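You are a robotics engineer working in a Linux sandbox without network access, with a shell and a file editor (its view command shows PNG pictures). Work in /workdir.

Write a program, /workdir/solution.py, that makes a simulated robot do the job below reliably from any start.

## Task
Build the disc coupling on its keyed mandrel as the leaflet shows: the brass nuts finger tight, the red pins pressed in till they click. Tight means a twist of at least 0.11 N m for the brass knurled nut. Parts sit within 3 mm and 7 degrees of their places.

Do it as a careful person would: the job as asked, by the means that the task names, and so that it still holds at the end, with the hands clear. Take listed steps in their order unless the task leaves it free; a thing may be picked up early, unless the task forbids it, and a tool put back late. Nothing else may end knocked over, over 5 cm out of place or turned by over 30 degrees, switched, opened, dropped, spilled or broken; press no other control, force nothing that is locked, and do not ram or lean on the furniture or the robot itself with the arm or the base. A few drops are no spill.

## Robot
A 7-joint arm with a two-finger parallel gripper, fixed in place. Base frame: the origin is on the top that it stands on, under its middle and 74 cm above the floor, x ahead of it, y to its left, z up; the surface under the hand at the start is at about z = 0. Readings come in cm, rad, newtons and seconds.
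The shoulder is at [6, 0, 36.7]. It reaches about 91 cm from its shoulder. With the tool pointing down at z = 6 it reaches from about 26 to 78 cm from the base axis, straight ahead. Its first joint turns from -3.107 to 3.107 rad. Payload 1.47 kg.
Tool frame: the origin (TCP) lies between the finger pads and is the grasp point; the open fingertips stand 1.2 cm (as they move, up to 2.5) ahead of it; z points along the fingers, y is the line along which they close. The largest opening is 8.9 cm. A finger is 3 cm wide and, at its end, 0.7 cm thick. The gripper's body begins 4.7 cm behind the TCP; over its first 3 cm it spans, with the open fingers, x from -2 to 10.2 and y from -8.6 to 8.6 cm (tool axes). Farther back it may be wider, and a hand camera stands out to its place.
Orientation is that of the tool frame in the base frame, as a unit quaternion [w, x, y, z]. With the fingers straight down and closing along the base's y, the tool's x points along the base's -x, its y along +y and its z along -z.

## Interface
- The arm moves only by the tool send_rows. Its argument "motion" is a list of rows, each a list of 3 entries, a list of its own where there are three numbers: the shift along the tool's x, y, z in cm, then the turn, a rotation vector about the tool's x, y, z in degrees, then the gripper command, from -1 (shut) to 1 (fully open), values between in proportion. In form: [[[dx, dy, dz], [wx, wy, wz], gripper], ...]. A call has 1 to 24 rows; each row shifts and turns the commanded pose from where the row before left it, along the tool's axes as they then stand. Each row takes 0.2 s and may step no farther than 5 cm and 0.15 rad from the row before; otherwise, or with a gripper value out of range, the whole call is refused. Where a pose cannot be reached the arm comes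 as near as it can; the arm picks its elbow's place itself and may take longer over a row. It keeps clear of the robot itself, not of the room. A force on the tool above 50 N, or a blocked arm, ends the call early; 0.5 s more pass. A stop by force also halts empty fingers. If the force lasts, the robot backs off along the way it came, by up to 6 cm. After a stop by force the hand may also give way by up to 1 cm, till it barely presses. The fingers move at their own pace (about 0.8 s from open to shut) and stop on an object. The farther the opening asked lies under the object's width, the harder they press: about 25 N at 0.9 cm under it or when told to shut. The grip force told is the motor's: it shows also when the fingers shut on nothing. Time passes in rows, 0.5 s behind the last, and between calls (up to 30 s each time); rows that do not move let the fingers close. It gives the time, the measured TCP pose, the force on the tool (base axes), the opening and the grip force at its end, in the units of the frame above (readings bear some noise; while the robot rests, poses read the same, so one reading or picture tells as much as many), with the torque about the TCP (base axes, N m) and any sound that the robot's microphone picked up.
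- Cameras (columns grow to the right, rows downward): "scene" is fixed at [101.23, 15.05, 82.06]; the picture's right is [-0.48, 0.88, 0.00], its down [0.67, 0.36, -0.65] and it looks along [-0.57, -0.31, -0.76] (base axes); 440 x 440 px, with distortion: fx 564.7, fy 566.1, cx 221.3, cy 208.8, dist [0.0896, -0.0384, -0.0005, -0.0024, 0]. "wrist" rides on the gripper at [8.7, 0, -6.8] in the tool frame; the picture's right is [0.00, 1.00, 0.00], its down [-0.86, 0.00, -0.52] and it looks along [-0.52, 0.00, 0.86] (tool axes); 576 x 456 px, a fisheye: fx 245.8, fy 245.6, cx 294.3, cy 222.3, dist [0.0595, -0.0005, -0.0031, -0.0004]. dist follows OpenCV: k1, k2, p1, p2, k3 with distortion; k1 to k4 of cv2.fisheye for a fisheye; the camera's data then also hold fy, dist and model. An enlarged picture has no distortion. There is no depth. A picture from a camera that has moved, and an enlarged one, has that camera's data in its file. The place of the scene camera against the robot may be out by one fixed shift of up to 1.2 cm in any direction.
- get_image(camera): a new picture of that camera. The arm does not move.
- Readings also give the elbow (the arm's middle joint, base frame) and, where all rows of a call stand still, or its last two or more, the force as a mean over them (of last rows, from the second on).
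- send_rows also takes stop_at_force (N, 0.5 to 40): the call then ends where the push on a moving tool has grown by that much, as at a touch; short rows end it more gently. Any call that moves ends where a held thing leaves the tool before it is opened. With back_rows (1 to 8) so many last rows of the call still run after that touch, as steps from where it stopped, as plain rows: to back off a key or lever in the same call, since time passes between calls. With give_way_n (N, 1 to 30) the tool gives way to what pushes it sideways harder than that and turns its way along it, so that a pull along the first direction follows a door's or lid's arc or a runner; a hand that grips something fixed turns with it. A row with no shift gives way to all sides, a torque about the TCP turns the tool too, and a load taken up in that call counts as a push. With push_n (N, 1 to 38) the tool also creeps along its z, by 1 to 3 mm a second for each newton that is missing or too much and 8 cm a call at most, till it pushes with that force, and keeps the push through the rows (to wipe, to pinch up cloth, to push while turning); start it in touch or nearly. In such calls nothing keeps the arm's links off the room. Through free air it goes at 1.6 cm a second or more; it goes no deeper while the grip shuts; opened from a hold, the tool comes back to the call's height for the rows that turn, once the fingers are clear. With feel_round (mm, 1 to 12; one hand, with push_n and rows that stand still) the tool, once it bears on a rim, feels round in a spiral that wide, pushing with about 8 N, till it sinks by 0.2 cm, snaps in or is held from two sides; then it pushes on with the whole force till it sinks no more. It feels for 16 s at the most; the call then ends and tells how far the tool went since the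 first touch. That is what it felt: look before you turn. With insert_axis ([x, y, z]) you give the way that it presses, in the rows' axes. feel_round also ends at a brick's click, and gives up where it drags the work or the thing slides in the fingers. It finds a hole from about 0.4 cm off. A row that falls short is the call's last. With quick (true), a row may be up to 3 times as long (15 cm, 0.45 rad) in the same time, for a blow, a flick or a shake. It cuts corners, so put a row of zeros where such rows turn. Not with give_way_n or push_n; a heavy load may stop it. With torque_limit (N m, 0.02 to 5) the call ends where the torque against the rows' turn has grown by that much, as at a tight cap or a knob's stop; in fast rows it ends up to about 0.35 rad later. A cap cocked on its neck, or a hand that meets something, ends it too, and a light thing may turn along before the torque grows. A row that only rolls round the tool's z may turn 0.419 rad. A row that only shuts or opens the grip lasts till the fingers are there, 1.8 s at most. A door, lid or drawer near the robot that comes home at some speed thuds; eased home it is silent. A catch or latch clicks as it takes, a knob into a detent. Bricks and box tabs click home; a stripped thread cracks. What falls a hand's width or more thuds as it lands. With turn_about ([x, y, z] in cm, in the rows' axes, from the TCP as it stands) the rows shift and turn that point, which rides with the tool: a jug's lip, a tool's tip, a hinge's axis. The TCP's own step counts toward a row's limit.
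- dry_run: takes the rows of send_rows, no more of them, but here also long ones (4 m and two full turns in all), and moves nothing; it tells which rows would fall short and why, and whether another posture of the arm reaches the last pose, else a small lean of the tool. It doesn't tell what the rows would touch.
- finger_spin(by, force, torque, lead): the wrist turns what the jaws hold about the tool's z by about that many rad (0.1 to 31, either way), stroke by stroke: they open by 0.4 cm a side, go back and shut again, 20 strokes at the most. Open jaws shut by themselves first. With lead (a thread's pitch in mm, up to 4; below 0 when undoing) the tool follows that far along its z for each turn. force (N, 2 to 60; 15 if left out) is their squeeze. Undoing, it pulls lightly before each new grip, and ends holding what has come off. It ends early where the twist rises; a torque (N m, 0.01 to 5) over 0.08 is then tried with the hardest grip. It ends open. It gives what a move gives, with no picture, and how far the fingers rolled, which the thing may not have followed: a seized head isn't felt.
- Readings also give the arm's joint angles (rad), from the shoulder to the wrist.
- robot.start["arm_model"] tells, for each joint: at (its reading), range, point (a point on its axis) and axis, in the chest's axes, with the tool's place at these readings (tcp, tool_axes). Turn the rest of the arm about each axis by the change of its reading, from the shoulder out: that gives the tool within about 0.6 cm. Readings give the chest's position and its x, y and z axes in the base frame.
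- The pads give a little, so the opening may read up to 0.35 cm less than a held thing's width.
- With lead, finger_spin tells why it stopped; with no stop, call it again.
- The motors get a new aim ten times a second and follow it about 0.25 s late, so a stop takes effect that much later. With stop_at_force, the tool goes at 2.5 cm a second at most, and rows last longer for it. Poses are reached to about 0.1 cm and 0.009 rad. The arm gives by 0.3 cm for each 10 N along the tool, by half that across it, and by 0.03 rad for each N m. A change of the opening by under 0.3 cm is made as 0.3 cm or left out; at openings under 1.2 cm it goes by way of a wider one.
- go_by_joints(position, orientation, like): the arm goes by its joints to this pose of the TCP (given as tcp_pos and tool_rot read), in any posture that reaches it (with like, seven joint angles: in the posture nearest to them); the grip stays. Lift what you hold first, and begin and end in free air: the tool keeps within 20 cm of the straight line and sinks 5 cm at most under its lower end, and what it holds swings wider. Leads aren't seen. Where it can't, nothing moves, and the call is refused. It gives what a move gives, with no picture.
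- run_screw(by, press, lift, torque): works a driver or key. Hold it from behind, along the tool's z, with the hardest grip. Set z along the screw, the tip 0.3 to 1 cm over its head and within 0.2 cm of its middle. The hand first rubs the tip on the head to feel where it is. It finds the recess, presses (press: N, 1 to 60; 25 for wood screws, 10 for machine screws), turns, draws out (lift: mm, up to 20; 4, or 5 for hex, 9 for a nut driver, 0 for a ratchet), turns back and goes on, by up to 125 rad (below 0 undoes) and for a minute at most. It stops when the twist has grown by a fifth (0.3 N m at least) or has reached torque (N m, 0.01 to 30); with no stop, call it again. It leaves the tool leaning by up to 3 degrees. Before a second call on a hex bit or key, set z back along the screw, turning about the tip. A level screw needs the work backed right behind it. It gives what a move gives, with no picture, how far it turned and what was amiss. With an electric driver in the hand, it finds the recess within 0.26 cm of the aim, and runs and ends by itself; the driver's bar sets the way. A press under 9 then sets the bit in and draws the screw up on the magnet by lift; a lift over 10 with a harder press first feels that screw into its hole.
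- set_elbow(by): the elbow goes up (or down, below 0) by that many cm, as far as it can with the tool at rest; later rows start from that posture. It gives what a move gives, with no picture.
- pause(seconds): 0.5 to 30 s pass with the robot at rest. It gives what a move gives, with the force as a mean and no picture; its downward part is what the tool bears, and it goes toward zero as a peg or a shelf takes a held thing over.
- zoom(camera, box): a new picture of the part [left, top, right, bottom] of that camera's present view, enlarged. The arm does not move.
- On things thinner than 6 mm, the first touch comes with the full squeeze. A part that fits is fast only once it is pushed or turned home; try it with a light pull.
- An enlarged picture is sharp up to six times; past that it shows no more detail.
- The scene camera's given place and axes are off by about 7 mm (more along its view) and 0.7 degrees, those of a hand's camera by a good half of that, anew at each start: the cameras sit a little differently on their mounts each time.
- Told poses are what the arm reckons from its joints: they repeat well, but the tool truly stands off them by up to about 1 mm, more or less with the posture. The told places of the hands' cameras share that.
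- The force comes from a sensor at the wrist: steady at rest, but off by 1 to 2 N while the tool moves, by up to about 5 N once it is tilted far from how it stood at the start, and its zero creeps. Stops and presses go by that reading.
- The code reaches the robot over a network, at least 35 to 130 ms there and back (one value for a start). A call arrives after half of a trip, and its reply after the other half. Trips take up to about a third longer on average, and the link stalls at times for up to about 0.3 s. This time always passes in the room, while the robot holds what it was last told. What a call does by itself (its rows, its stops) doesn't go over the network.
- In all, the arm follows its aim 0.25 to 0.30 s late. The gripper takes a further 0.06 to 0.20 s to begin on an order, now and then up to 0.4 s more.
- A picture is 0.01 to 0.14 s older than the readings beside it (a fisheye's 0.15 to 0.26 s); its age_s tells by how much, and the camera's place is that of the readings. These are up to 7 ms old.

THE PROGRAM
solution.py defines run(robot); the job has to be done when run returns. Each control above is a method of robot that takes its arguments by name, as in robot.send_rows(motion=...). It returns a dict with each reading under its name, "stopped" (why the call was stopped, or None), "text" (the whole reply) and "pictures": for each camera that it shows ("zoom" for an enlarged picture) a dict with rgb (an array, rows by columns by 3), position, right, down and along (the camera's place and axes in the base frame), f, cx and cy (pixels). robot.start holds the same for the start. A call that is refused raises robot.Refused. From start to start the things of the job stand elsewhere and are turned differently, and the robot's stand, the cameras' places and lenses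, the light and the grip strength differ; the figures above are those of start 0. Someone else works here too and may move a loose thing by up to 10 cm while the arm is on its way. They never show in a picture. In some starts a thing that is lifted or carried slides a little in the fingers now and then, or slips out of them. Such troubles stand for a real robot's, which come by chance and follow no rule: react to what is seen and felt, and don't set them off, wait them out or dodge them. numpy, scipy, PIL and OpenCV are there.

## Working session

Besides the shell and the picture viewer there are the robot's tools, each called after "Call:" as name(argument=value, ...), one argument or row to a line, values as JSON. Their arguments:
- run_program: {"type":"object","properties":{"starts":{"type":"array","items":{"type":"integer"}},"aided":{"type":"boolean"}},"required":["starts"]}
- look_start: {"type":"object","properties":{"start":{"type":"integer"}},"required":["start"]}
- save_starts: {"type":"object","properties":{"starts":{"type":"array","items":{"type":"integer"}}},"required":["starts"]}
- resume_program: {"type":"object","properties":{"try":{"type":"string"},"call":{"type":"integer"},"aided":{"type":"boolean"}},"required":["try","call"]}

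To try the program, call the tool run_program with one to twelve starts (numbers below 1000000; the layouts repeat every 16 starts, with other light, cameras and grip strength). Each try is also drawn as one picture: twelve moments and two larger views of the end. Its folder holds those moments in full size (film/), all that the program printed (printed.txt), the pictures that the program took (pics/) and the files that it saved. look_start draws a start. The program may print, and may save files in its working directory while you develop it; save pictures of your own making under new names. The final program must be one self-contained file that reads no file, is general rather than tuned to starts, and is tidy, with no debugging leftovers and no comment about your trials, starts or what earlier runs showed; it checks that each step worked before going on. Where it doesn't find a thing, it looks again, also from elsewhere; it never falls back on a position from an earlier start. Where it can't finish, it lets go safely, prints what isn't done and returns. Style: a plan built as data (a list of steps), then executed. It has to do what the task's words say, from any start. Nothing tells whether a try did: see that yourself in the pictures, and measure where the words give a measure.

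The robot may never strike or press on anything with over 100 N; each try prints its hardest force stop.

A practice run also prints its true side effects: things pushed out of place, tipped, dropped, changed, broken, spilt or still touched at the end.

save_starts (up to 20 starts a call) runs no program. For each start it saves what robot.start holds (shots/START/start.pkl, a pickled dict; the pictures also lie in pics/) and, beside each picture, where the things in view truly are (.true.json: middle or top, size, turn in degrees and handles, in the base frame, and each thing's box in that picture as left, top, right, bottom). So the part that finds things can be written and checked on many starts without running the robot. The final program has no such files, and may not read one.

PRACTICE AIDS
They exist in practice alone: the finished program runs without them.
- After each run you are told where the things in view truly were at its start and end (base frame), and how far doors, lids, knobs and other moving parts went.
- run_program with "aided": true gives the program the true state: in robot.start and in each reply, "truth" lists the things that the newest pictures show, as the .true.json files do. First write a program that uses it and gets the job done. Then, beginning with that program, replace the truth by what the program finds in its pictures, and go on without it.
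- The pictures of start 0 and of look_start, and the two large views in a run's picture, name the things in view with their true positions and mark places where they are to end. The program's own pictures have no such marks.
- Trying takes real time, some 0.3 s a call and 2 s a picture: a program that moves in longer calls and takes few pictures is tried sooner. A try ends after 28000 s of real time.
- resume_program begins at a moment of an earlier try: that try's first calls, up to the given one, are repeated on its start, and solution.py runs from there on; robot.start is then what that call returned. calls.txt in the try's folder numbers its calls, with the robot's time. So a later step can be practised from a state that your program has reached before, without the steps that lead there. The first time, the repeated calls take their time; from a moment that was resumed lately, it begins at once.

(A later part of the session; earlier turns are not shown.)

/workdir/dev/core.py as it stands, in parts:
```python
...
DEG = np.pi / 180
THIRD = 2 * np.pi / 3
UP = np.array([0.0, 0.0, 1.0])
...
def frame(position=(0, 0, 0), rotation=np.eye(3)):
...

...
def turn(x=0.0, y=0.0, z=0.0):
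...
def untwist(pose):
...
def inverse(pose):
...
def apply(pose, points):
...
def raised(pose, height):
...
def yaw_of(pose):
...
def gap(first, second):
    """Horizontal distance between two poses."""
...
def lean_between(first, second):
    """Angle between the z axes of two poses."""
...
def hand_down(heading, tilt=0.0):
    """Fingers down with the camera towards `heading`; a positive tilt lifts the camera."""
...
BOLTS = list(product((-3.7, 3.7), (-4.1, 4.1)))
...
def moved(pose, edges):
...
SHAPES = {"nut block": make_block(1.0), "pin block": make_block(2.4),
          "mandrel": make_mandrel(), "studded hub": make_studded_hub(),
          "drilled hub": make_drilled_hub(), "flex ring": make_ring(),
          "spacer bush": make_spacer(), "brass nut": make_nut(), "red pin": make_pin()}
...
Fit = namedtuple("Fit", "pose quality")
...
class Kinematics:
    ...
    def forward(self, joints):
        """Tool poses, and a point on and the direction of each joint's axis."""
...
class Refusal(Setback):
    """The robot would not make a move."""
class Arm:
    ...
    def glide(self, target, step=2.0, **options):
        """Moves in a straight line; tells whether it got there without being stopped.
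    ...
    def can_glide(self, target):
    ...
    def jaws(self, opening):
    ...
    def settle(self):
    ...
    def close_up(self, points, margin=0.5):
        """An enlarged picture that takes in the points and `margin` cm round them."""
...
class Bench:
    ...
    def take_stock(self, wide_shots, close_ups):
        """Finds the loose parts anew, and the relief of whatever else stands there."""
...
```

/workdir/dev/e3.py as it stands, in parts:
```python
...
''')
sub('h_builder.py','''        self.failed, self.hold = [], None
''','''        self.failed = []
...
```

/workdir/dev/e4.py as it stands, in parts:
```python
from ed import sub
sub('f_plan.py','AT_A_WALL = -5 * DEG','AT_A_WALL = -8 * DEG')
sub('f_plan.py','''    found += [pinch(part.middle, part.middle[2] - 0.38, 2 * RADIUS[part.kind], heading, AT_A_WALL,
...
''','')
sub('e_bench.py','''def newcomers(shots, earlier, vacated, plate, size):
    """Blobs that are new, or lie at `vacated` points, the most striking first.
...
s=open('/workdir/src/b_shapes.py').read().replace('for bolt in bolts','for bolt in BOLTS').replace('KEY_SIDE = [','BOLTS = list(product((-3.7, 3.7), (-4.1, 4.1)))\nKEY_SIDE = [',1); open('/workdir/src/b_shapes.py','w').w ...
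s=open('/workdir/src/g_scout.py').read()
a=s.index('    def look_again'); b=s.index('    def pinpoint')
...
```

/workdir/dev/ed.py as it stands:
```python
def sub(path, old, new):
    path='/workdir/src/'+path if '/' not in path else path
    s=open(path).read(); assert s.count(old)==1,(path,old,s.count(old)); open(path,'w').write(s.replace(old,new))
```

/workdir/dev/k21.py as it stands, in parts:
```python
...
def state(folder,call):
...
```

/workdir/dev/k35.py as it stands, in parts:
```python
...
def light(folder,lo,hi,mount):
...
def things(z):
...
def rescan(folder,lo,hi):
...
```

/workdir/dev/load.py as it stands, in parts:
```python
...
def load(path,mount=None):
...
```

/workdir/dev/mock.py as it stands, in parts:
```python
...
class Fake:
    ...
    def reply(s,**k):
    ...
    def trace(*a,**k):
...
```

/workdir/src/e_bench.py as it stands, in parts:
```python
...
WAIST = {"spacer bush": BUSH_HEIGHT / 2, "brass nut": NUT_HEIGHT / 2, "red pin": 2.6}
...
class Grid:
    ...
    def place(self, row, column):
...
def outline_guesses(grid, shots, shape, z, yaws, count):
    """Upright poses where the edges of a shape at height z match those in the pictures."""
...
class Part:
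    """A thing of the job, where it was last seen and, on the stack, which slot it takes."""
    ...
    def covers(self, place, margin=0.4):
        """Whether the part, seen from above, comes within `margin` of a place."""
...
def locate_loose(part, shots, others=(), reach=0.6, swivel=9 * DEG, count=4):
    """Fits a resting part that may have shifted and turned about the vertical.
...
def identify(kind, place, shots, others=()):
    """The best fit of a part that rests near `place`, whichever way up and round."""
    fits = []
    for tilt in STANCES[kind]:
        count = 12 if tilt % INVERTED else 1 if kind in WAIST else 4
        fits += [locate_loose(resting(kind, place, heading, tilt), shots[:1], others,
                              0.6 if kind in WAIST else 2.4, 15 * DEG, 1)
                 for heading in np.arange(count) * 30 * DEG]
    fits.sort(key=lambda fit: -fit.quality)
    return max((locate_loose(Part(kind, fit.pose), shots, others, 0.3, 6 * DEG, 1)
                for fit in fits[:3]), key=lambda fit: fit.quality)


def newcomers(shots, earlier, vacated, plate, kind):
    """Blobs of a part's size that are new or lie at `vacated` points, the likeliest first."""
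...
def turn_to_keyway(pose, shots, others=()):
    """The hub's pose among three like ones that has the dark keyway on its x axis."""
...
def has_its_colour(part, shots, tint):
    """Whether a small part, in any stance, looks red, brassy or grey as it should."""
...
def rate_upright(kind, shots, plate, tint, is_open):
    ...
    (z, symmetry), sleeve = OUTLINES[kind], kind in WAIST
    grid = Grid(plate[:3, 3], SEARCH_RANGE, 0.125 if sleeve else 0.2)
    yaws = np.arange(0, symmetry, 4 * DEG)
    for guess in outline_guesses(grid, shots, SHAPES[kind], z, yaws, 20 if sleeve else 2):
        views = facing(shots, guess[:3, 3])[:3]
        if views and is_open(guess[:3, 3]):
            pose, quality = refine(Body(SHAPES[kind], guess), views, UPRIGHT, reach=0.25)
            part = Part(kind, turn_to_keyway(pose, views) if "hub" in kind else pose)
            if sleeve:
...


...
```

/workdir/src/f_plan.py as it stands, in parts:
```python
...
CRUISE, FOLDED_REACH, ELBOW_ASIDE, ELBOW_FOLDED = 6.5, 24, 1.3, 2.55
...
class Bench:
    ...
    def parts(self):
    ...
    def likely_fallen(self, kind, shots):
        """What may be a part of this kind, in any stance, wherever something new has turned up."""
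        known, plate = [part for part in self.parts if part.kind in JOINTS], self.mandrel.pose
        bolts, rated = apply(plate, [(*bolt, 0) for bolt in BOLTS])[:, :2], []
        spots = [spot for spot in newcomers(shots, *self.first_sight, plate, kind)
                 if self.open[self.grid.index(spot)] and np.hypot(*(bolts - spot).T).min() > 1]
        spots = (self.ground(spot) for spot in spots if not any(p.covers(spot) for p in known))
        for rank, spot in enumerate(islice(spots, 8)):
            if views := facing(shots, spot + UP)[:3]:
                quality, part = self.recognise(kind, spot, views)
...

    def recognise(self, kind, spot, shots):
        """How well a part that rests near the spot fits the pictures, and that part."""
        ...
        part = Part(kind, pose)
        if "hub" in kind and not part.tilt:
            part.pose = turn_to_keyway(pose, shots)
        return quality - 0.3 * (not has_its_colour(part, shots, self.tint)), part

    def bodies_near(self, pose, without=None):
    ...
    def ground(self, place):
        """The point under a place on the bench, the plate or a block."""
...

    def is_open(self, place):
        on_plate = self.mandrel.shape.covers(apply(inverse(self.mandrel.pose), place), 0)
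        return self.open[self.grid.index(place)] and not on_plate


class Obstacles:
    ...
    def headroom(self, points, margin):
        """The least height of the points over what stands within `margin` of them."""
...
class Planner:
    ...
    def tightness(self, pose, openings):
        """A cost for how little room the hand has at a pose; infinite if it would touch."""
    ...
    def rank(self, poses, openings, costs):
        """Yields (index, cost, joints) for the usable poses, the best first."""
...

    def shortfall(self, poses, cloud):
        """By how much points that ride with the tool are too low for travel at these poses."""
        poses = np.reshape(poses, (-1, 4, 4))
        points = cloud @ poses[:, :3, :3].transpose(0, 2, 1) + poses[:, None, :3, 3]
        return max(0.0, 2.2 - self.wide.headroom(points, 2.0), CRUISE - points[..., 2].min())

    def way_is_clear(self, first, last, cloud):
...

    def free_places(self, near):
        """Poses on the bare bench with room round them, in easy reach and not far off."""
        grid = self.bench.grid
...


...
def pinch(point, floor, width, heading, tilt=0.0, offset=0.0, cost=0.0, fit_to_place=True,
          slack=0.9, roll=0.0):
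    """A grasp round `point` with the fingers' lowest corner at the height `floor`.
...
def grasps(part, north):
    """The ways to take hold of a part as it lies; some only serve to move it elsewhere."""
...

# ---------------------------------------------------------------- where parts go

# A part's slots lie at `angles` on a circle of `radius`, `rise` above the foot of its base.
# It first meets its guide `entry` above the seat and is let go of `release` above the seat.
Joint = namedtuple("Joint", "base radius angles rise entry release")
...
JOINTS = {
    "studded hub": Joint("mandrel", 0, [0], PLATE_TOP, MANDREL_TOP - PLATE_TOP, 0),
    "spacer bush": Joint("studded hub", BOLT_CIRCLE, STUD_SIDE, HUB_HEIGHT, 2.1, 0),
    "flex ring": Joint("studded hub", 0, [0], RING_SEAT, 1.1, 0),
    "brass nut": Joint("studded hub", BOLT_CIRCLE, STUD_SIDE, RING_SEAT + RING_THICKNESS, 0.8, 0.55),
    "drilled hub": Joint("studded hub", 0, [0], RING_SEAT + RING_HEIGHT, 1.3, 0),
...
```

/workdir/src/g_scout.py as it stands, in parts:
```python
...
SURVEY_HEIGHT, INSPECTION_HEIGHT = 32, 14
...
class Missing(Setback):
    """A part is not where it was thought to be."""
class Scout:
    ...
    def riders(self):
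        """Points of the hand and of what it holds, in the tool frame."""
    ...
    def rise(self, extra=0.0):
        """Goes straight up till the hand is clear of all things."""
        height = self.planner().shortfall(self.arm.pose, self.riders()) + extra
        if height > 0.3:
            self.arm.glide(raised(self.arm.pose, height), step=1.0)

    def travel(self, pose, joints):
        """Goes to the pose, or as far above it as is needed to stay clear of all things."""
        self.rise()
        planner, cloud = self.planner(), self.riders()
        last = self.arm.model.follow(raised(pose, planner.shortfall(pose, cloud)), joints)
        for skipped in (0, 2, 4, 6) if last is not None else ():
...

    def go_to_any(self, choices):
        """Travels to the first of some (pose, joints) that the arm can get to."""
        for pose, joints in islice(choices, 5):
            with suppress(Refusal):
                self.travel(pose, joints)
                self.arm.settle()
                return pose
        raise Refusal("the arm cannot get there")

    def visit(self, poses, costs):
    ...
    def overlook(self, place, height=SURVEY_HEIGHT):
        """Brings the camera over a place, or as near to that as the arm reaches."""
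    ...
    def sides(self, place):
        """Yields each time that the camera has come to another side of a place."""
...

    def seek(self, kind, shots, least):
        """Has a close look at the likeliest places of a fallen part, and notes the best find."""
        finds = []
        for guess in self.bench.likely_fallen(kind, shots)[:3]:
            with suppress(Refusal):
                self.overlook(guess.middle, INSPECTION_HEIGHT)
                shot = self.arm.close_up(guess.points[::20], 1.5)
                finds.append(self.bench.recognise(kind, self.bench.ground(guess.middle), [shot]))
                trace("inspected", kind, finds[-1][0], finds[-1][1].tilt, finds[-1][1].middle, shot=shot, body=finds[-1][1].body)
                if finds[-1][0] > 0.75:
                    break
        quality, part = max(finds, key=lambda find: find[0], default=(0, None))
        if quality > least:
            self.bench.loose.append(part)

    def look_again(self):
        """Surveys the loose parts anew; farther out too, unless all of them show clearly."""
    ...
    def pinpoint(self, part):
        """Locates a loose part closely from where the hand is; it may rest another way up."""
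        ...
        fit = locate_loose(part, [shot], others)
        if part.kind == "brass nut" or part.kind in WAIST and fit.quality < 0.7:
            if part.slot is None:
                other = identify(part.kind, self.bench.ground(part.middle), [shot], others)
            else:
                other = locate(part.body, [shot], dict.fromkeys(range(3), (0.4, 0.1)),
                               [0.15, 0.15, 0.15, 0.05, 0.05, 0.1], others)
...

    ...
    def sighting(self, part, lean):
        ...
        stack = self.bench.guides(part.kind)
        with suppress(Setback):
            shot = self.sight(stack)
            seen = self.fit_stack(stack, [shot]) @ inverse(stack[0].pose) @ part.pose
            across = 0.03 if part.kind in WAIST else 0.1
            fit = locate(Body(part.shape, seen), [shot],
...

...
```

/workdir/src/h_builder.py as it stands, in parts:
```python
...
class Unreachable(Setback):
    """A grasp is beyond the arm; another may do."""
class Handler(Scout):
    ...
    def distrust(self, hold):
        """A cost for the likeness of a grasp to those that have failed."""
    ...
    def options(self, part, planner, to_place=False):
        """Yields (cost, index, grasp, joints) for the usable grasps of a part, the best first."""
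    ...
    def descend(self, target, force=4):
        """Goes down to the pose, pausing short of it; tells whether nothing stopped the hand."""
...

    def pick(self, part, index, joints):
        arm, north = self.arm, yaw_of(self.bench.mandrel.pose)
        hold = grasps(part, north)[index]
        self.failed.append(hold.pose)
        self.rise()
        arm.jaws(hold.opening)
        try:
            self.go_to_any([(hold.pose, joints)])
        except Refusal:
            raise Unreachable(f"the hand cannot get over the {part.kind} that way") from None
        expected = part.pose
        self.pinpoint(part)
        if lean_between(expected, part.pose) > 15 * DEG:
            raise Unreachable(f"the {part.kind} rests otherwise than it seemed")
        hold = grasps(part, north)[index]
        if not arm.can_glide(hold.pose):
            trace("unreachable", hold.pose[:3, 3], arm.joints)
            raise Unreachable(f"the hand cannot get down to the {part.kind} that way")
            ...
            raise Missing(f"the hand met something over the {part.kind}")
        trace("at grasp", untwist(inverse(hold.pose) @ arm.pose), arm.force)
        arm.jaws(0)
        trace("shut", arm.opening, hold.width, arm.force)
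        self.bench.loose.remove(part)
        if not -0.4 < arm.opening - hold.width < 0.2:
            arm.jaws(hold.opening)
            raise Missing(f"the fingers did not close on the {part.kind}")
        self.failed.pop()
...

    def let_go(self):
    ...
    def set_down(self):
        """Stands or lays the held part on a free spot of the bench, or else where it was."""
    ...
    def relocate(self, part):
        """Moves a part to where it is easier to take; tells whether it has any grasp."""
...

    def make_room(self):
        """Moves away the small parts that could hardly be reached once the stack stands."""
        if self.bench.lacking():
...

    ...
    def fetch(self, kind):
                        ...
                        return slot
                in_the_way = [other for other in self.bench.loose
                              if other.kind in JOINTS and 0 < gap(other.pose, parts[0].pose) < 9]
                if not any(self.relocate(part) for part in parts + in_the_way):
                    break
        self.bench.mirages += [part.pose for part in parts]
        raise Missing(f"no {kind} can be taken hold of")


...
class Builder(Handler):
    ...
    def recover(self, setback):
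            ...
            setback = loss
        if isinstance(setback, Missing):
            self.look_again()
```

View /workdir/pics/a.png

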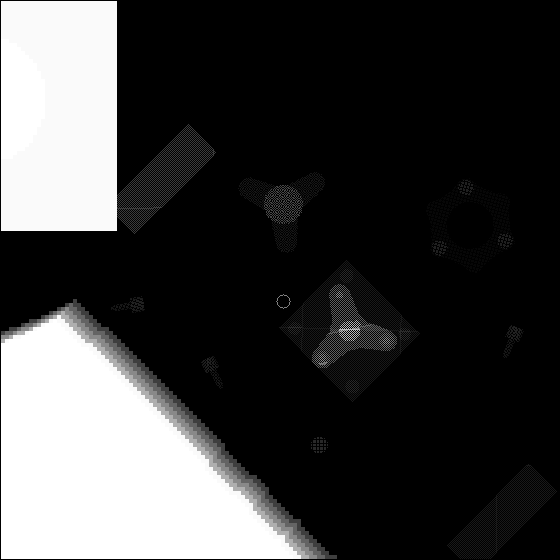

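```bash
cd /workdir; rm -rf src_v4; cp -r src src_v4; cd dev; cat > e1.py <<'E'
from ed import sub
sub('e_bench.py','''    yaws = np.arange(0, symmetry, 4 * DEG)
    for guess in outline_guesses(grid, shots, SHAPES[kind], z, yaws, 20 if sleeve else 2):
''','''    yaws = np.arange(0, symmetry, 4 * DEG)
    guesses = outline_guesses(grid, shots, SHAPES[kind], z, yaws, 20 if sleeve else 2)
    if kind == "flex ring":  # its six lobes are alike but for the bushes
        guesses += [guess @ turn(z=THIRD / 2) for guess in guesses]
    for guess in guesses:
''')
sub('f_plan.py','''        bolts, rated = apply(plate, [(*bolt, 0) for bolt in BOLTS])[:, :2], []
        spots = [spot for spot in newcomers(shots, *self.first_sight, plate, kind)
                 if self.open[self.grid.index(spot)] and np.hypot(*(bolts - spot).T).min() > 1]
        spots = (self.ground(spot) for spot in spots if not any(p.covers(spot) for p in known))
''','''        spots = [spot for spot in newcomers(shots, *self.first_sight, plate, kind)
                 if self.open[self.grid.index(spot)] and not self.is_bolt(spot)]
        spots = (self.ground(spot) for spot in spots if not any(p.covers(spot) for p in known))
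        rated = []
''')
sub('f_plan.py','''        return quality - 0.3 * (not has_its_colour(part, shots, self.tint)), part
''','''        unlikely = (not has_its_colour(part, shots, self.tint)
                    or kind in WAIST and self.is_bolt(part.middle))
        return quality - 0.3 * unlikely, part
''')
sub('f_plan.py','''    def is_open(self, place):
''','''    def is_bolt(self, place):
        bolts = apply(self.mandrel.pose, [(*bolt, 0) for bolt in BOLTS])
        return np.hypot(*(bolts[:, :2] - place[:2]).T).min() < 1

    def is_open(self, place):
''')
sub('f_plan.py','''    def shortfall(self, poses, cloud):
''','''    def shortfall(self, poses, cloud, extra=0.0):
''')
sub('f_plan.py','''        return max(0.0, 2.2 - self.wide.headroom(points, 2.0), CRUISE - points[..., 2].min())
''','''        room = min(self.wide.headroom(points, 2.0) - 2.2, points[..., 2].min() - CRUISE)
        return max(0.0, extra - room)
''')
sub('f_plan.py','''    def free_places(self, near):
''','''    def crowding(self, part, pose):
        """A cost for pushing a part from this tool pose; infinite if the lane is blocked."""
        stroke, foot = push_stroke(part, pose), self.bench.ground(part.middle) + 0.5 * UP
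        lane = foot + np.linspace(0.2, 1, 8)[:, None] * stroke
        if self.near(foot).headroom(lane, 0.3) < 0:
            return np.inf
        return (max(self.tightness(frame(share * stroke) @ pose, (0,)) for share in (0.3, 0.6, 1))
                + sum(self.wide.headroom(lane[-1], margin) < 0 for margin in (1.2, 2, 2.8, 3.6)))

    def free_places(self, near):
''')
sub('f_plan.py','''

# ---------------------------------------------------------------- where parts go
''','''

def pushes(part, north):
    """Places for the shut fingers beside a part, to push it along with their broad side."""
    points, found = part.points, []
    floor = points[:, 2].min() + 0.25
    for heading, side in product(north + np.arange(0, 360, 15) * DEG, (1, -1)):
        outward = side * hand_down(heading)[:3, 1]
        beside = part.middle + (((points - part.middle) @ outward).max() + 1.1) * outward
        found += [pinch((*beside[:2], floor + 0.7), floor, 0, heading, tilt * DEG, offset,
                        abs(tilt) / 20 + abs(offset), slack=0)
                  for tilt, offset in product((0, -20, 20), (0, -1, 1))]
    return found


def push_stroke(part, pose):
    """How far and which way the fingers go from this tool pose to push a part."""
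    return 4.5 * np.sign((part.middle - pose[:3, 3]) @ pose[:3, 1]) * pose[:3, 1]


# ---------------------------------------------------------------- where parts go
''')
sub('g_scout.py','''        height = self.planner().shortfall(self.arm.pose, self.riders()) + extra
''','''        poses = [self.arm.pose, *self.arm.model.forward(self.arm.joints[None])[0]]
        height = self.planner().shortfall(poses, self.riders(), extra)
''')
sub('g_scout.py','''    def travel(self, pose, joints):
        """Goes to the pose, or as far above it as is needed to stay clear of all things."""
        self.rise()
''','''    def travel(self, pose, joints):
        """Goes to the pose, or as far above it as is needed to stay clear of all things."""
        self.rise()
''')
sub('g_scout.py','''        for pose, joints in islice(choices, 5):
            with suppress(Refusal):
                self.travel(pose, joints)
                self.arm.settle()
                return pose
        raise Refusal("the arm cannot get there")
''','''        choices = list(islice(choices, 5))
        for extra, (pose, joints) in product((0, 5), choices):
            with suppress(Refusal):
                self.rise(extra)
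                self.travel(pose, joints)
                self.arm.settle()
                return pose
        raise Refusal("the arm cannot get there")
''')
sub('g_scout.py','''        self.rise()
        planner, cloud = self.planner(), self.riders()
''','''        planner, cloud = self.planner(), self.riders()
''')
sub('g_scout.py','''    def seek(self, kind, shots, least):
        """Has a close look at the likeliest places of a fallen part, and notes the best find."""
        finds = []
        for guess in self.bench.likely_fallen(kind, shots)[:3]:
            with suppress(Refusal):
                self.overlook(guess.middle, INSPECTION_HEIGHT)
                shot = self.arm.close_up(guess.points[::20], 1.5)
                finds.append(self.bench.recognise(kind, self.bench.ground(guess.middle), [shot]))
                trace("inspected", kind, finds[-1][0], finds[-1][1].tilt, finds[-1][1].middle, shot=shot, body=finds[-1][1].body)
                if finds[-1][0] > 0.75:
                    break
        quality, part = max(finds, key=lambda find: find[0], default=(0, None))
        if quality > least:
            self.bench.loose.append(part)
''','''    def inspect(self, guess):
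        """Yields (quality, part) for what lies there, from more sides while it stays in doubt."""
        spot, shots = self.bench.ground(guess.middle), []
        with suppress(Refusal):
            self.overlook(spot, INSPECTION_HEIGHT)
            for _ in chain([None], self.sides(spot)):
                shots = [self.arm.close_up(guess.points[::20], 1.5), *shots[:1]]
                quality, part = self.bench.recognise(guess.kind, spot, shots)
                trace("inspected", guess.kind, len(shots), quality, part.tilt, part.middle, shot=shots[0], body=part.body)
                yield quality, part
                if quality < 0.45:
                    return

    def seek(self, kind, shots, least):
        """Has a close look at the likeliest places of a fallen part, and notes the best find."""
        best = None
        for quality, part in chain(*map(self.inspect, self.bench.likely_fallen(kind, shots)[:3])):
            if quality > least:
                least, best = quality, part
            if quality > 0.75:
                break
        if best:
            self.bench.loose.append(best)
''')
sub('g_scout.py','''        if part.kind == "brass nut" or part.kind in WAIST and fit.quality < 0.7:
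            if part.slot is None:
                other = identify(part.kind, self.bench.ground(part.middle), [shot], others)
            else:
''','''        if part.kind == "brass nut" or fit.quality < 0.7:
            if part.slot is None:
                other = identify(part.kind, self.bench.ground(part.middle), [shot], others)
            else:
''')
# the keyway is now settled inside identify
sub('e_bench.py','''    return max((locate_loose(Part(kind, fit.pose), shots, others, 0.3, 6 * DEG, 1)
                for fit in fits[:3]), key=lambda fit: fit.quality)
''','''    pose, quality = max((locate_loose(Part(kind, fit.pose), shots, others, 0.3, 6 * DEG, 1)
                         for fit in fits[:3]), key=lambda fit: fit.quality)
    keyed = "hub" in kind and not Part(kind, pose).tilt
    return Fit(turn_to_keyway(pose, shots) if keyed else pose, quality)
''')
sub('f_plan.py','''        if "hub" in kind and not part.tilt:
            part.pose = turn_to_keyway(pose, shots)
''','')
sub('h_builder.py','''    def pick(self, part, index, joints):
        arm, north = self.arm, yaw_of(self.bench.mandrel.pose)
        hold = grasps(part, north)[index]
        self.failed.append(hold.pose)
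        self.rise()
        arm.jaws(hold.opening)
        try:
            self.go_to_any([(hold.pose, joints)])
        except Refusal:
            raise Unreachable(f"the hand cannot get over the {part.kind} that way") from None
        expected = part.pose
        self.pinpoint(part)
        if lean_between(expected, part.pose) > 15 * DEG:
            raise Unreachable(f"the {part.kind} rests otherwise than it seemed")
        hold = grasps(part, north)[index]
        if not arm.can_glide(hold.pose):
''','''    def reach_for(self, part, ways, index, joints):
        """Takes the hand down to one of the grasps that `ways` gives, as the part truly lies."""
        arm, north, tilt = self.arm, yaw_of(self.bench.mandrel.pose), part.tilt
        planned = ways(part, north)[index]
        self.failed.append(planned.pose)
        self.rise()
        arm.jaws(planned.opening)
        try:
            self.go_to_any([(planned.pose, joints)])
        except Refusal:
            raise Unreachable(f"the hand cannot get over the {part.kind} that way") from None
        self.pinpoint(part)
        hold = ways(part, north)[index] if part.tilt == tilt else None
        if not hold or hold.pose[:3, 1] @ planned.pose[:3, 1] < np.cos(15 * DEG):
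            self.failed.pop()
            raise Unreachable(f"the {part.kind} rests otherwise than it seemed")
        if not arm.can_glide(hold.pose):
''')
sub('h_builder.py','''        trace("at grasp", untwist(inverse(hold.pose) @ arm.pose), arm.force)
        arm.jaws(0)
''','''        trace("at grasp", untwist(inverse(hold.pose) @ arm.pose), arm.force)
        return hold

    def pick(self, part, index, joints):
        arm, hold = self.arm, self.reach_for(part, grasps, index, joints)
        arm.jaws(0)
''')
sub('h_builder.py','''    def make_room(self):
''','''    def sweep(self, part):
        """Pushes a part that has no grasp into the open, if there is a way to."""
        planner, ways = self.planner([part]), pushes(part, yaw_of(self.bench.mandrel.pose))
        costs = [way.cost + self.distrust(way) + planner.crowding(part, way.pose) for way in ways]
        for index, _, joints in planner.rank([way.pose for way in ways], [(0,)] * len(ways), costs):
            start = self.reach_for(part, pushes, index, joints).pose
            self.arm.glide(frame(push_stroke(part, start)) @ start, 0.3, stop_at_force=5)
            trace("swept", part.kind, part.middle, push_stroke(part, start), self.arm.force, self.arm.reply["stopped"])
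            self.rise()
            raise Missing(f"the {part.kind} has been pushed aside and has to be found anew")

    def free_up(self, part):
        """Moves a part, or what is in its way, to make it easier to take; tells whether it did."""
        if self.relocate(part):
            return True
        near = [other for other in self.bench.loose
                if other.kind in JOINTS and 0 < gap(other.pose, part.pose) < 9]
        if any(self.options(part, self.planner([part, *near]))) and any(map(self.relocate, near)):
            return True
        self.sweep(part)
        return False

    def make_room(self):
''')
sub('h_builder.py','''                in_the_way = [other for other in self.bench.loose
                              if other.kind in JOINTS and 0 < gap(other.pose, parts[0].pose) < 9]
                if not any(self.relocate(part) for part in parts + in_the_way):
                    break
''','''                if not any(map(self.relocate, parts)) and not any(map(self.free_up, parts)):
                    break
''')
sub('h_builder.py','''        """Moves a part, or what is in its way, to make it easier to take; tells whether it did."""
        if self.relocate(part):
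            return True
''','''        """Makes room round a part that has no grasp; tells whether anything could be moved."""
''')
sub('h_builder.py','''        if isinstance(setback, Missing):
            self.look_again()
''','''        if isinstance(setback, Missing):
            self.look_again()

    def withdraw(self):
        """Puts down whatever the hand still holds, right below it if need be, and clears off."""
        with suppress(Setback):
            if self.load:
                self.set_down()
        with suppress(Setback):
            if self.load:
                lowest = apply(self.arm.pose, self.riders())[:, 2].min()
                self.descend(raised(self.arm.pose, -lowest), force=3)
                self.let_go()
            self.rise(extra=6)
''')
sub('i_plan.py','''    with suppress(Setback):
        if builder.load:
            builder.set_down()
        builder.rise(extra=6)''','''    builder.withdraw()
''')
E
python e1.py && cat > k43.py <<'E'
from k35 import *
B,log=state('021_start13',304); b=B.bench; d=pickle.load(open('/tmp/rel.pkl','rb')); b.relief,b.open,b.loose=d['relief'],d['open'],[Part(*p) for p in d['loose']]
sp=b.loose[-1]; t=time.time()
P=B.planner([sp]); W=pushes(sp,yaw_of(b.mandrel.pose))
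costs=[w.cost+P.crowding(sp,w.pose) for w in W]; print(len(W),np.isfinite(costs).sum(),time.time()-t)
for k,c,j in islice(P.rank([w.pose for w in W],[(0,)]*len(W),costs),6):
    print(k,round(c,2),round(costs[k],2),W[k].pose[:3,3].round(2),W[k].pose[:3,0].round(2),push_stroke(sp,W[k].pose).round(1))
print(time.time()-t)
E
python k43.py; python mock.py 0 | tail -5
```

```text
432 43 0.9917621612548828
335 3.02 3.0 [ 30.96 -18.16   2.73] [ 0.71 -0.71  0.  ] [-3.2 -3.2  0. ]
326 4.01 4.0 [ 28.29 -20.83   2.73] [ 0.71 -0.71  0.  ] [ 3.2  3.2 -0. ]
317 4.06 2.0 [ 31.41 -18.42   2.73] [ 0.5  -0.87  0.  ] [-3.9 -2.2  0. ]
109 4.24 3.0 [ 30.96 -18.16   2.73] [-0.71  0.71  0.  ] [-3.2 -3.2 -0. ]
339 4.4 3.7 [ 31.13 -18.33   3.11] [ 0.66 -0.66  0.34] [-3.2 -3.2  0. ]
91 4.42 2.0 [ 31.41 -18.42   2.73] [-0.5   0.87  0.  ] [-3.9 -2.2 -0. ]
1.0639290809631348
0 51s calls 429 stu0:1.0 spa0:2.1 spa1:2.3 spa2:5.2 fle0:0.2 bra0:0.1 bra1:1.8 relocate brass nut bra2:0.0 dri0:0.4 relocate red pin red0:1.8 relocate red pin red2:1.3 relocate red pin red1:1.9
```

```bash
cd /workdir/dev; python - <<'E'
from ed import sub
sub('h_builder.py','''            self.failed.pop()
            raise Unreachable(f"the {part.kind} rests''','''            raise Unreachable(f"the {part.kind} rests''')
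E
cat > k44.py <<'E'
from k35 import *
B,wide,close=rescan('021_start8',522,551); b=B.bench
old=[p for p in b.loose if p.kind=='flex ring'][0]
b.take_stock(wide,close)
new=[p for p in b.loose if p.kind=='flex ring'][0]
print(yaw_of(old.pose)/DEG%120,yaw_of(new.pose)/DEG%120,[t['turn'] if 'turn' in t else t for t in things(close[3]) if 'ring' in t['name'] and 'flex' in t['name']])
z=light('021_start8',[555],[555],B.arm.mount)
t=time.time(); f=identify('flex ring',b.ground(old.middle),z); print(f.quality,yaw_of(f.pose)/DEG%120,time.time()-t)
E
python k44.py; grep -h pinpoint ../runs/02*/trace.txt | awk '{k=$3" "$4; q=$5; if(q<0.7) lo[k]++; n[k]++} END{for(k in n) print k,n[k],lo[k]+0}'; cd ..; sh dev/mk.sh dev/t10.py
```

```text
86.2865467103567 26.48960767681291 [{'name': 'bushed flex ring', 'centre': [52.6, -40.5, 0.7], 'size': [8.4, 9.4, 1.3], 'yaw': -123.0, 'tilt': 0, 'foot_top_z': [0.0, 1.3]}]
0.8895078301429749 26.586677408471278 0.6983978748321533
studded hub 18 0
brass nut 35 1
spacer bush 44 5
red pin 23 1
drilled hub 6 0
flex ring 19 9
```

Call:
run_program(
  starts=[8,10,13,9],
  aided=true,
)

```text
start 8: the program ran to its end; ended at 1245 s after 636 calls; force stops 0; side effects: none; picture: runs/022_start8/film.png
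truly, at the start (base frame, cm): studded hub middle [57.2, -12.8, 2.5], turned 134.0 degrees; bushed flex ring middle [52.6, -40.5, 0.7], turned -123.0 degrees; drilled hub middle [27.3, -15.6, 1.4], turned 41.0 degrees; spacer bush middle [39.4, -25.9, 0.5], turned 102.0 degrees; spacer bush middle [33.1, -11.8, 0.5], turned 46.0 degrees; spacer bush middle [46.0, 3.3, 0.5], turned 179.0 degrees; brass knurled nut middle [34.9, -27.7, 0.8], turned -55.0 degrees; red drive pin middle [36.4, 2.8, 0.7], turned -100.0 degrees; brass knurled nut middle [52.3, -24.8, 0.8], turned 179.0 degrees; red drive pin middle [40.8, -13.0, 1.2], turned -141.0 degrees; brass knurled nut middle [40.9, -1.2, 0.8], turned -150.0 degrees; red drive pin middle [20.4, -7.3, 0.7], turned 107.0 degrees; leaflet middle [24.6, -38.7, 13.3], turned 130.0 degrees; nut block middle [59.2, -27.8, 0.5], turned 135.0 degrees; cylinder barrel middle [66.6, -35.2, 3.2], turned 135.0 degrees; blue wiper ring middle [68.7, -45.8, 0.5], turned -45.0 degrees
truly, at the end (base frame, cm): studded hub middle [58.4, -1.2, 3.7], turned 90.0 degrees; bushed flex ring middle [52.6, -40.5, 0.7], turned -123.0 degrees; drilled hub middle [27.3, -15.6, 1.4], turned 41.0 degrees; spacer bush middle [39.4, -25.9, 0.5], turned 102.0 degrees; spacer bush middle [33.1, -11.8, 0.5], turned 46.0 degrees; spacer bush middle [46.0, 3.3, 0.5], turned 179.0 degrees; brass knurled nut middle [34.9, -27.7, 0.8], turned -55.0 degrees; red drive pin middle [36.4, 2.8, 0.7], turned -100.0 degrees; brass knurled nut middle [52.3, -24.8, 0.8], turned 179.0 degrees; red drive pin middle [53.5, 8.4, 0.7], turned 34.0 degrees; brass knurled nut middle [40.9, -1.2, 0.8], turned -150.0 degrees; red drive pin middle [20.4, -7.3, 0.7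], turned 107.0 degrees; nut block middle [59.2, -27.8, 0.5], turned 135.0 degrees; pin block middle [25.2, 6.2, 1.2], turned 135.0 degrees; cylinder barrel middle [66.6, -35.2, 3.2], turned 135.0 degrees; front cap middle [75.2, -38.6, 1.6], turned 123.0 degrees
fit the studded hub: the studded hub has slipped out of the fingers
fit the studded hub: the hub has been stood up and has to be found anew
fit the studded hub: the hub has been stood up and has to be found anew
fit the studded hub: the hub has been stood up and has to be found anew
fit the studded hub: the hub has been stood up and has to be found anew
fit the studded hub: the hub has been stood up and has to be found anew
fit the studded hub: the hub has been stood up and has to be found anew
fit the studded hub: the hub has been stood up and has to be found anew
fit the studded hub: the hub has been stood up and has to be found anew
Not done: fit the studded hub, fit spacer bush 1, fit spacer bush 2, fit spacer bush 3, fit the flex ring, start brass nut 1, tighten brass nut 1, start brass nut 2, tighten brass nut 2, start brass nut 3, tighten brass nut 3, fit the drilled hub, insert red pin 1, press red pin 1, insert red pin 2, press red pin 2, insert red pin 3, press red pin 3
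cpu 628.8 calls 637

start 10: the program ran to its end; ended at 2537 s after 1261 calls; force stops 0; side effects: none; picture: runs/022_start10/film.png
truly, at the start (base frame, cm): studded hub middle [52.9, 1.1, 2.5], turned -161.0 degrees; bushed flex ring middle [48.9, -23.8, 0.7], turned 153.0 degrees; drilled hub middle [34.4, -3.8, 1.4], turned 151.0 degrees; spacer bush middle [44.0, -31.3, 0.5], turned -82.0 degrees; spacer bush middle [50.0, -12.6, 0.5], turned -22.0 degrees; spacer bush middle [31.1, -12.7, 0.5], turned 16.0 degrees; brass knurled nut middle [43.3, -18.0, 0.8], turned 36.0 degrees; red drive pin middle [20.9, -6.9, 0.7], turned -119.0 degrees; brass knurled nut middle [36.6, -15.0, 0.8], turned 76.0 degrees; red drive pin middle [35.5, -26.5, 0.7], turned 81.0 degrees; brass knurled nut middle [70.9, -31.0, 0.8], turned 104.0 degrees; red drive pin middle [23.7, -20.4, 0.7], turned -29.0 degrees; pin block middle [25.2, 6.2, 1.2], turned 135.0 degrees; nut block middle [59.2, -27.8, 0.5], turned 135.0 degrees
truly, at the end (base frame, cm): studded hub middle [43.3, -9.6, 3.5], turned 131.0 degrees; bushed flex ring middle [44.0, -9.0, 5.4], turned 131.0 degrees; drilled hub middle [44.7, -8.4, 7.5], turned 131.0 degrees; spacer bush middle [43.3, -5.3, 4.3], turned -169.0 degrees; spacer bush middle [47.6, -10.2, 4.3], turned -27.0 degrees; brass knurled nut middle [43.2, -5.3, 5.9], turned -99.0 degrees; red drive pin middle [44.7, -12.7, 6.6], turned -20.0 degrees; brass knurled nut middle [47.6, -10.2, 5.9], turned -169.0 degrees; red drive pin middle [46.9, -6.5, 6.6], turned 99.0 degrees; brass knurled nut middle [41.1, -11.5, 5.9], turned -141.0 degrees; red drive pin middle [40.4, -7.8, 6.6], turned 119.0 degrees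; pin block middle [25.2, 6.2, 1.2], turned 135.0 degrees; nut block middle [59.2, -27.8, 0.5], turned 135.0 degrees; leaflet middle [20.6, -37.2, 13.3], turned 130.0 degrees; cylinder barrel middle [66.6, -35.2, 3.2], turned 135.0 degrees
fit the studded hub: the studded hub has slipped out of the fingers
fit the studded hub: the hub has been stood up and has to be found anew
fit spacer bush 1: the fingers did not close on the spacer bush
fit spacer bush 1: the spacer bush has slipped out of the fingers
fit spacer bush 2: the spacer bush has slipped out of the fingers
fit spacer bush 3: the spacer bush has slipped out of the fingers
fit the flex ring: the flex ring has slipped out of the fingers
start brass nut 1: the brass nut has slipped out of the fingers
start brass nut 2: the brass nut has slipped out of the fingers
start brass nut 3: the brass nut has slipped out of the fingers
start brass nut 3: the brass nut has been turned over and has to be found anew
fit the drilled hub: the drilled hub has slipped out of the fingers
insert red pin 1: the red pin has slipped out of the fingers
insert red pin 2: the red pin has slipped out of the fingers
insert red pin 3: the red pin has slipped out of the fingers
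cpu 541.4 calls 1262

start 13: the program ran to its end; ended at 2342 s after 1087 calls; force stops 4, the hardest at 50 N; side effects: none; picture: runs/022_start13/film.png
truly, at the start (base frame, cm): studded hub middle [43.3, -30.4, 2.5], turned 70.0 degrees; bushed flex ring middle [48.9, -12.6, 0.7], turned 66.0 degrees; drilled hub middle [31.1, -9.9, 1.4], turned 124.0 degrees; spacer bush middle [31.7, -29.0, 0.5], turned 77.0 degrees; spacer bush middle [27.9, -18.9, 0.5], turned -105.0 degrees; spacer bush middle [22.9, -17.6, 0.5], turned -84.0 degrees; brass knurled nut middle [33.9, -34.5, 0.8], turned 6.0 degrees; red drive pin middle [14.7, -20.6, 0.7], turned 97.0 degrees; brass knurled nut middle [61.2, -22.5, 0.8], turned -110.0 degrees; red drive pin middle [23.5, -27.3, 0.7], turned -60.0 degrees; brass knurled nut middle [47.6, -51.4, 0.8], turned 23.0 degrees; red drive pin middle [32.5, -18.0, 0.7], turned 160.0 degrees; nut block middle [52.1, -41.9, 0.5], turned 135.0 degrees; leaflet middle [17.8, -42.0, 13.3], turned 135.0 degrees; pin block middle [18.2, -8.0, 1.2], turned 135.0 degrees
truly, at the end (base frame, cm): studded hub middle [36.2, -23.8, 3.5], turned 131.0 degrees; bushed flex ring middle [36.9, -23.2, 5.4], turned 12.0 degrees; drilled hub middle [31.1, -9.9, 1.4], turned 124.0 degrees; spacer bush middle [40.5, -24.4, 4.3], turned 94.0 degrees; brass knurled nut middle [34.0, -25.7, 5.9], turned 92.0 degrees; red drive pin middle [14.7, -20.6, 0.7], turned 97.0 degrees; brass knurled nut middle [40.5, -24.4, 5.9], turned -68.0 degrees; red drive pin middle [23.5, -27.3, 0.7], turned -60.0 degrees; brass knurled nut middle [45.4, -60.7, 0.8], turned -25.0 degrees; red drive pin middle [53.0, -24.2, 0.7], turned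 160.0 degrees; leaflet middle [17.8, -42.0, 13.3], turned 135.0 degrees
fit the studded hub: the studded hub has slipped out of the fingers
fit the studded hub: the hub has been stood up and has to be found anew
fit spacer bush 1: the spacer bush has slipped out of the fingers
fit spacer bush 2: the spacer bush has slipped out of the fingers
fit spacer bush 3: the spacer bush has slipped out of the fingers
fit the flex ring: the flex ring has slipped out of the fingers
start brass nut 1: the brass nut has slipped out of the fingers
start brass nut 2: the brass nut has slipped out of the fingers
start brass nut 2: the arm was stopped on its way: the force on the tool passed its limit at 50 N (the readings are from after the stop); the commanded pose is now the measured one
start brass nut 2: the brass nut has been turned over and has to be found anew
start brass nut 3: no brass nut can be taken hold of
start brass nut 3: no brass nut can be taken hold of
start brass nut 3: the arm was stopped on its way: the force on the tool passed its limit at 50 N (the readings are from after the stop); the commanded pose is now the measured one
start brass nut 3: no brass nut is to be seen
start brass nut 3: no brass nut can be taken hold of
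start brass nut 3: the arm was stopped on its way: the force on the tool passed its limit at 50 N (the readings are from after the stop); the commanded pose is now the measured one
start brass nut 3: no brass nut is to be seen
start brass nut 3: the arm was stopped on its way: the force on the tool passed its limit at 50 N (the readings are from after the stop); the commanded pose is now the measured one
start brass nut 3: no brass nut is to be seen
Not done: start brass nut 3, tighten brass nut 3, fit the drilled hub, insert red pin 1, press red pin 1, insert red pin 2, press red pin 2, insert red pin 3, press red pin 3
cpu 667.5 calls 1088

start 9: the program ran to its end; ended at 2743 s after 1471 calls; force stops 0; side effects: none; picture: runs/022_start9/film.png
truly, at the start (base frame, cm): studded hub middle [65.4, -7.9, 2.5], turned 74.0 degrees; bushed flex ring middle [45.3, -27.9, 0.7], turned -145.0 degrees; drilled hub middle [33.4, 1.0, 1.4], turned 134.0 degrees; spacer bush middle [33.0, 10.0, 0.5], turned 42.0 degrees; spacer bush middle [40.3, 6.5, 0.5], turned 95.0 degrees; spacer bush middle [25.4, -6.2, 0.5], turned -31.0 degrees; brass knurled nut middle [38.6, -21.6, 0.8], turned -152.0 degrees; red drive pin middle [32.4, -17.4, 0.7], turned 81.0 degrees; brass knurled nut middle [56.5, -46.0, 0.8], turned -6.0 degrees; red drive pin middle [47.4, -7.1, 0.7], turned -105.0 degrees; brass knurled nut middle [53.5, -6.3, 0.8], turned 122.0 degrees; red drive pin middle [21.0, 15.9, 0.7], turned -118.0 degrees; leaflet middle [17.0, -40.3, 13.3], turned 139.0 degrees; nut block middle [55.7, -31.3, 0.5], turned 135.0 degrees; cylinder barrel middle [63.1, -38.7, 3.2], turned 135.0 degrees
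truly, at the end (base frame, cm): studded hub middle [39.7, -13.2, 3.5], turned 131.0 degrees; bushed flex ring middle [40.5, -12.5, 5.4], turned -109.0 degrees; drilled hub middle [41.2, -11.9, 7.5], turned 131.0 degrees; spacer bush middle [39.7, -8.8, 4.3], turned -124.0 degrees; brass knurled nut middle [44.0, -13.8, 5.9], turned -79.0 degrees; red drive pin middle [41.2, -16.3, 6.6], turned -85.0 degrees; brass knurled nut middle [37.6, -15.1, 5.9], turned 110.0 degrees; red drive pin middle [43.3, -10.1, 6.6], turned 11.0 degrees; brass knurled nut middle [39.7, -8.8, 5.9], turned 157.0 degrees; red drive pin middle [36.9, -11.3, 6.6], turned 121.0 degrees; pin block middle [21.7, 2.6, 1.2], turned 135.0 degrees; nut block middle [55.7, -31.3, 0.5], turned 135.0 degrees; leaflet middle [17.0, -40.3, 13.3], turned 139.0 degrees; cylinder barrel middle [63.1, -38.7, 3.2], turned 135.0 degrees
truly, parts that move: teal mailer left inner wall turns from 90 (shut) to 0 (open) degrees: 0 at the start, 0 to 0 on the way, 0 at the end; teal mailer left wall top turns from 90 (shut) to 0 (open) degrees: 0 at the start, 0 to 0 on the way, 0 at the end; teal mailer left front ear turns from 90 (shut) to 0 (open) degrees: -0 at the start, -0 to -0 on the way, -0 at the end
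fit the studded hub: the studded hub has slipped out of the fingers
fit the studded hub: the hub has been stood up and has to be found anew
fit spacer bush 1: the spacer bush has slipped out of the fingers
fit spacer bush 2: the spacer bush has slipped out of the fingers
fit spacer bush 3: the spacer bush has slipped out of the fingers
fit the flex ring: the flex ring has slipped out of the fingers
start brass nut 1: the brass nut has slipped out of the fingers
start brass nut 2: no brass nut can be taken hold of
start brass nut 2: the brass nut has slipped out of the fingers
start brass nut 3: the brass nut has slipped out of the fingers
fit the drilled hub: the drilled hub has slipped out of the fingers
insert red pin 1: the red pin has slipped out of the fingers
insert red pin 2: the red pin has slipped out of the fingers
insert red pin 2: the red pin has been turned over and has to be found anew
insert red pin 3: the red pin has slipped out of the fingers
insert red pin 3: the red pin has been turned over and has to be found anew
cpu 629.6 calls 1472
```

```bash
cd /workdir; grep -v -E "poised|entered|lowered| stack |at grasp| lifted| spin " runs/022_start13/trace.txt | sed -E 's/looked again (\{[^}]*\}).*/looked again \1/' | cut -c1-190 | awk '$1>=690' | head -90
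```

```text
690 STOPPED go_by_joints the force on the tool passed its limit at 50 N (the readings are from after the stop); the commanded pose is now the measured one [-0.92, -44.27, 33.18] 8.83
690 SETBACK the arm was stopped on its way: the force on the tool passed its limit at 50 N (the readings are from after the stop); the commanded pose is now the measured one
690 fetch brass nut 1 1.64
697 pinpoint brass nut 1.07 [-0.03 0.05 1.60] 0 180
697 relocate brass nut [61.29 -22.64 0.80]
701 pinpoint brass nut 1.07 [-0.01 -0.07 0.00] 180 180
705 shut 1.57 1.60 [0.42 0.36 0.06]
715 set down brass nut [0.08 -0.04 -0.10] [0.00 -0.60 0.40] None [49.75 -14.42 3.22]
718 SETBACK the brass nut has been turned over and has to be found anew
748 fallen brass nut [(np.float64(0.4), 180, [51.2, -15.6, 0.8])]
752 inspected brass nut 1 -0.12 180 [51.19 -15.26 0.80]
752 looked again {'brass nut': 1}
790 fallen brass nut [(np.float64(0.66), 90, [50.4, -14.8, 0.8])]
794 inspected brass nut 1 0.83 90 [50.31 -14.69 0.80]
794 looked again {}
794 relocate brass nut [50.31 -14.69 0.80]
799 pinpoint brass nut 0.90 [-0.26 1.00 0.00] 90 90
799 fetch brass nut 1 2.12
805 pinpoint brass nut 0.91 [0.10 -0.03 -0.00] 90 90
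809 shut 1.57 1.60 [-0.42 1.64 -0.40]
817 held brass nut 0.96 [-0.01 0.00 0.01 0.008 -0.001 -0.000] 1.00 [-0.02 0.00 0.03 -0.002 -0.054 -0.002] 1.57
821 held brass nut 0.94 [-0.01 0.00 0.01 -0.005 -0.001 -0.000] 0.93 [-0.01 0.00 0.05 -0.002 -0.054 -0.006] 1.57
829 sighting brass nut 0.94 [-0.01 -0.00 0.05 0.000 -0.002 -0.000] height 0.60
829 STEP tighten brass nut 2
846 STOPPED finger_spin the twist at the wrist rose to the torque asked for [40.41, -24.45, 8.2] 2.50
850 sighting brass nut 0.85 [-0.00 -0.00 -0.54 0.003 0.000 -0.000] height 0.06
850 STEP start brass nut 3
850 SETBACK no brass nut can be taken hold of
879 fallen brass nut [(0.44, 90, [39.6, -26.6, 1.8])]
883 inspected brass nut 1 0.45 90 [39.50 -26.82 1.80]
887 inspected brass nut 2 -0.18 90 [39.79 -27.23 1.80]
887 looked again {'brass nut': 1}
924 looked again {}
924 SETBACK no brass nut can be taken hold of
952 fallen brass nut []
952 looked again {'brass nut': 1}
954 STOPPED go_by_joints the force on the tool passed its limit at 50 N (the readings are from after the stop); the commanded pose is now the measured one [-1.77, -43.71, 33.33] 8.90
954 SETBACK the arm was stopped on its way: the force on the tool passed its limit at 50 N (the readings are from after the stop); the commanded pose is now the measured one
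954 SETBACK no brass nut is to be seen
982 fallen brass nut [(0.41, 90, [39.5, -26.6, 1.8])]
986 inspected brass nut 1 0.46 90 [39.43 -26.89 1.80]
990 inspected brass nut 2 -0.19 90 [39.71 -27.32 1.80]
990 looked again {'brass nut': 1}
1027 looked again {}
1027 SETBACK no brass nut can be taken hold of
1055 fallen brass nut []
1055 looked again {'brass nut': 1}
1057 STOPPED go_by_joints the force on the tool passed its limit at 50 N (the readings are from after the stop); the commanded pose is now the measured one [-1.15, -44.09, 33.11] 8.90
1057 SETBACK the arm was stopped on its way: the force on the tool passed its limit at 50 N (the readings are from after the stop); the commanded pose is now the measured one
1057 SETBACK no brass nut is to be seen
1085 fallen brass nut []
1085 looked again {'brass nut': 1}
1086 STOPPED go_by_joints the force on the tool passed its limit at 50 N (the readings are from after the stop); the commanded pose is now the measured one [1.87, -45.75, 32.87] 8.90
1086 SETBACK the arm was stopped on its way: the force on the tool passed its limit at 50 N (the readings are from after the stop); the commanded pose is now the measured one
1086 SETBACK no brass nut is to be seen
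```

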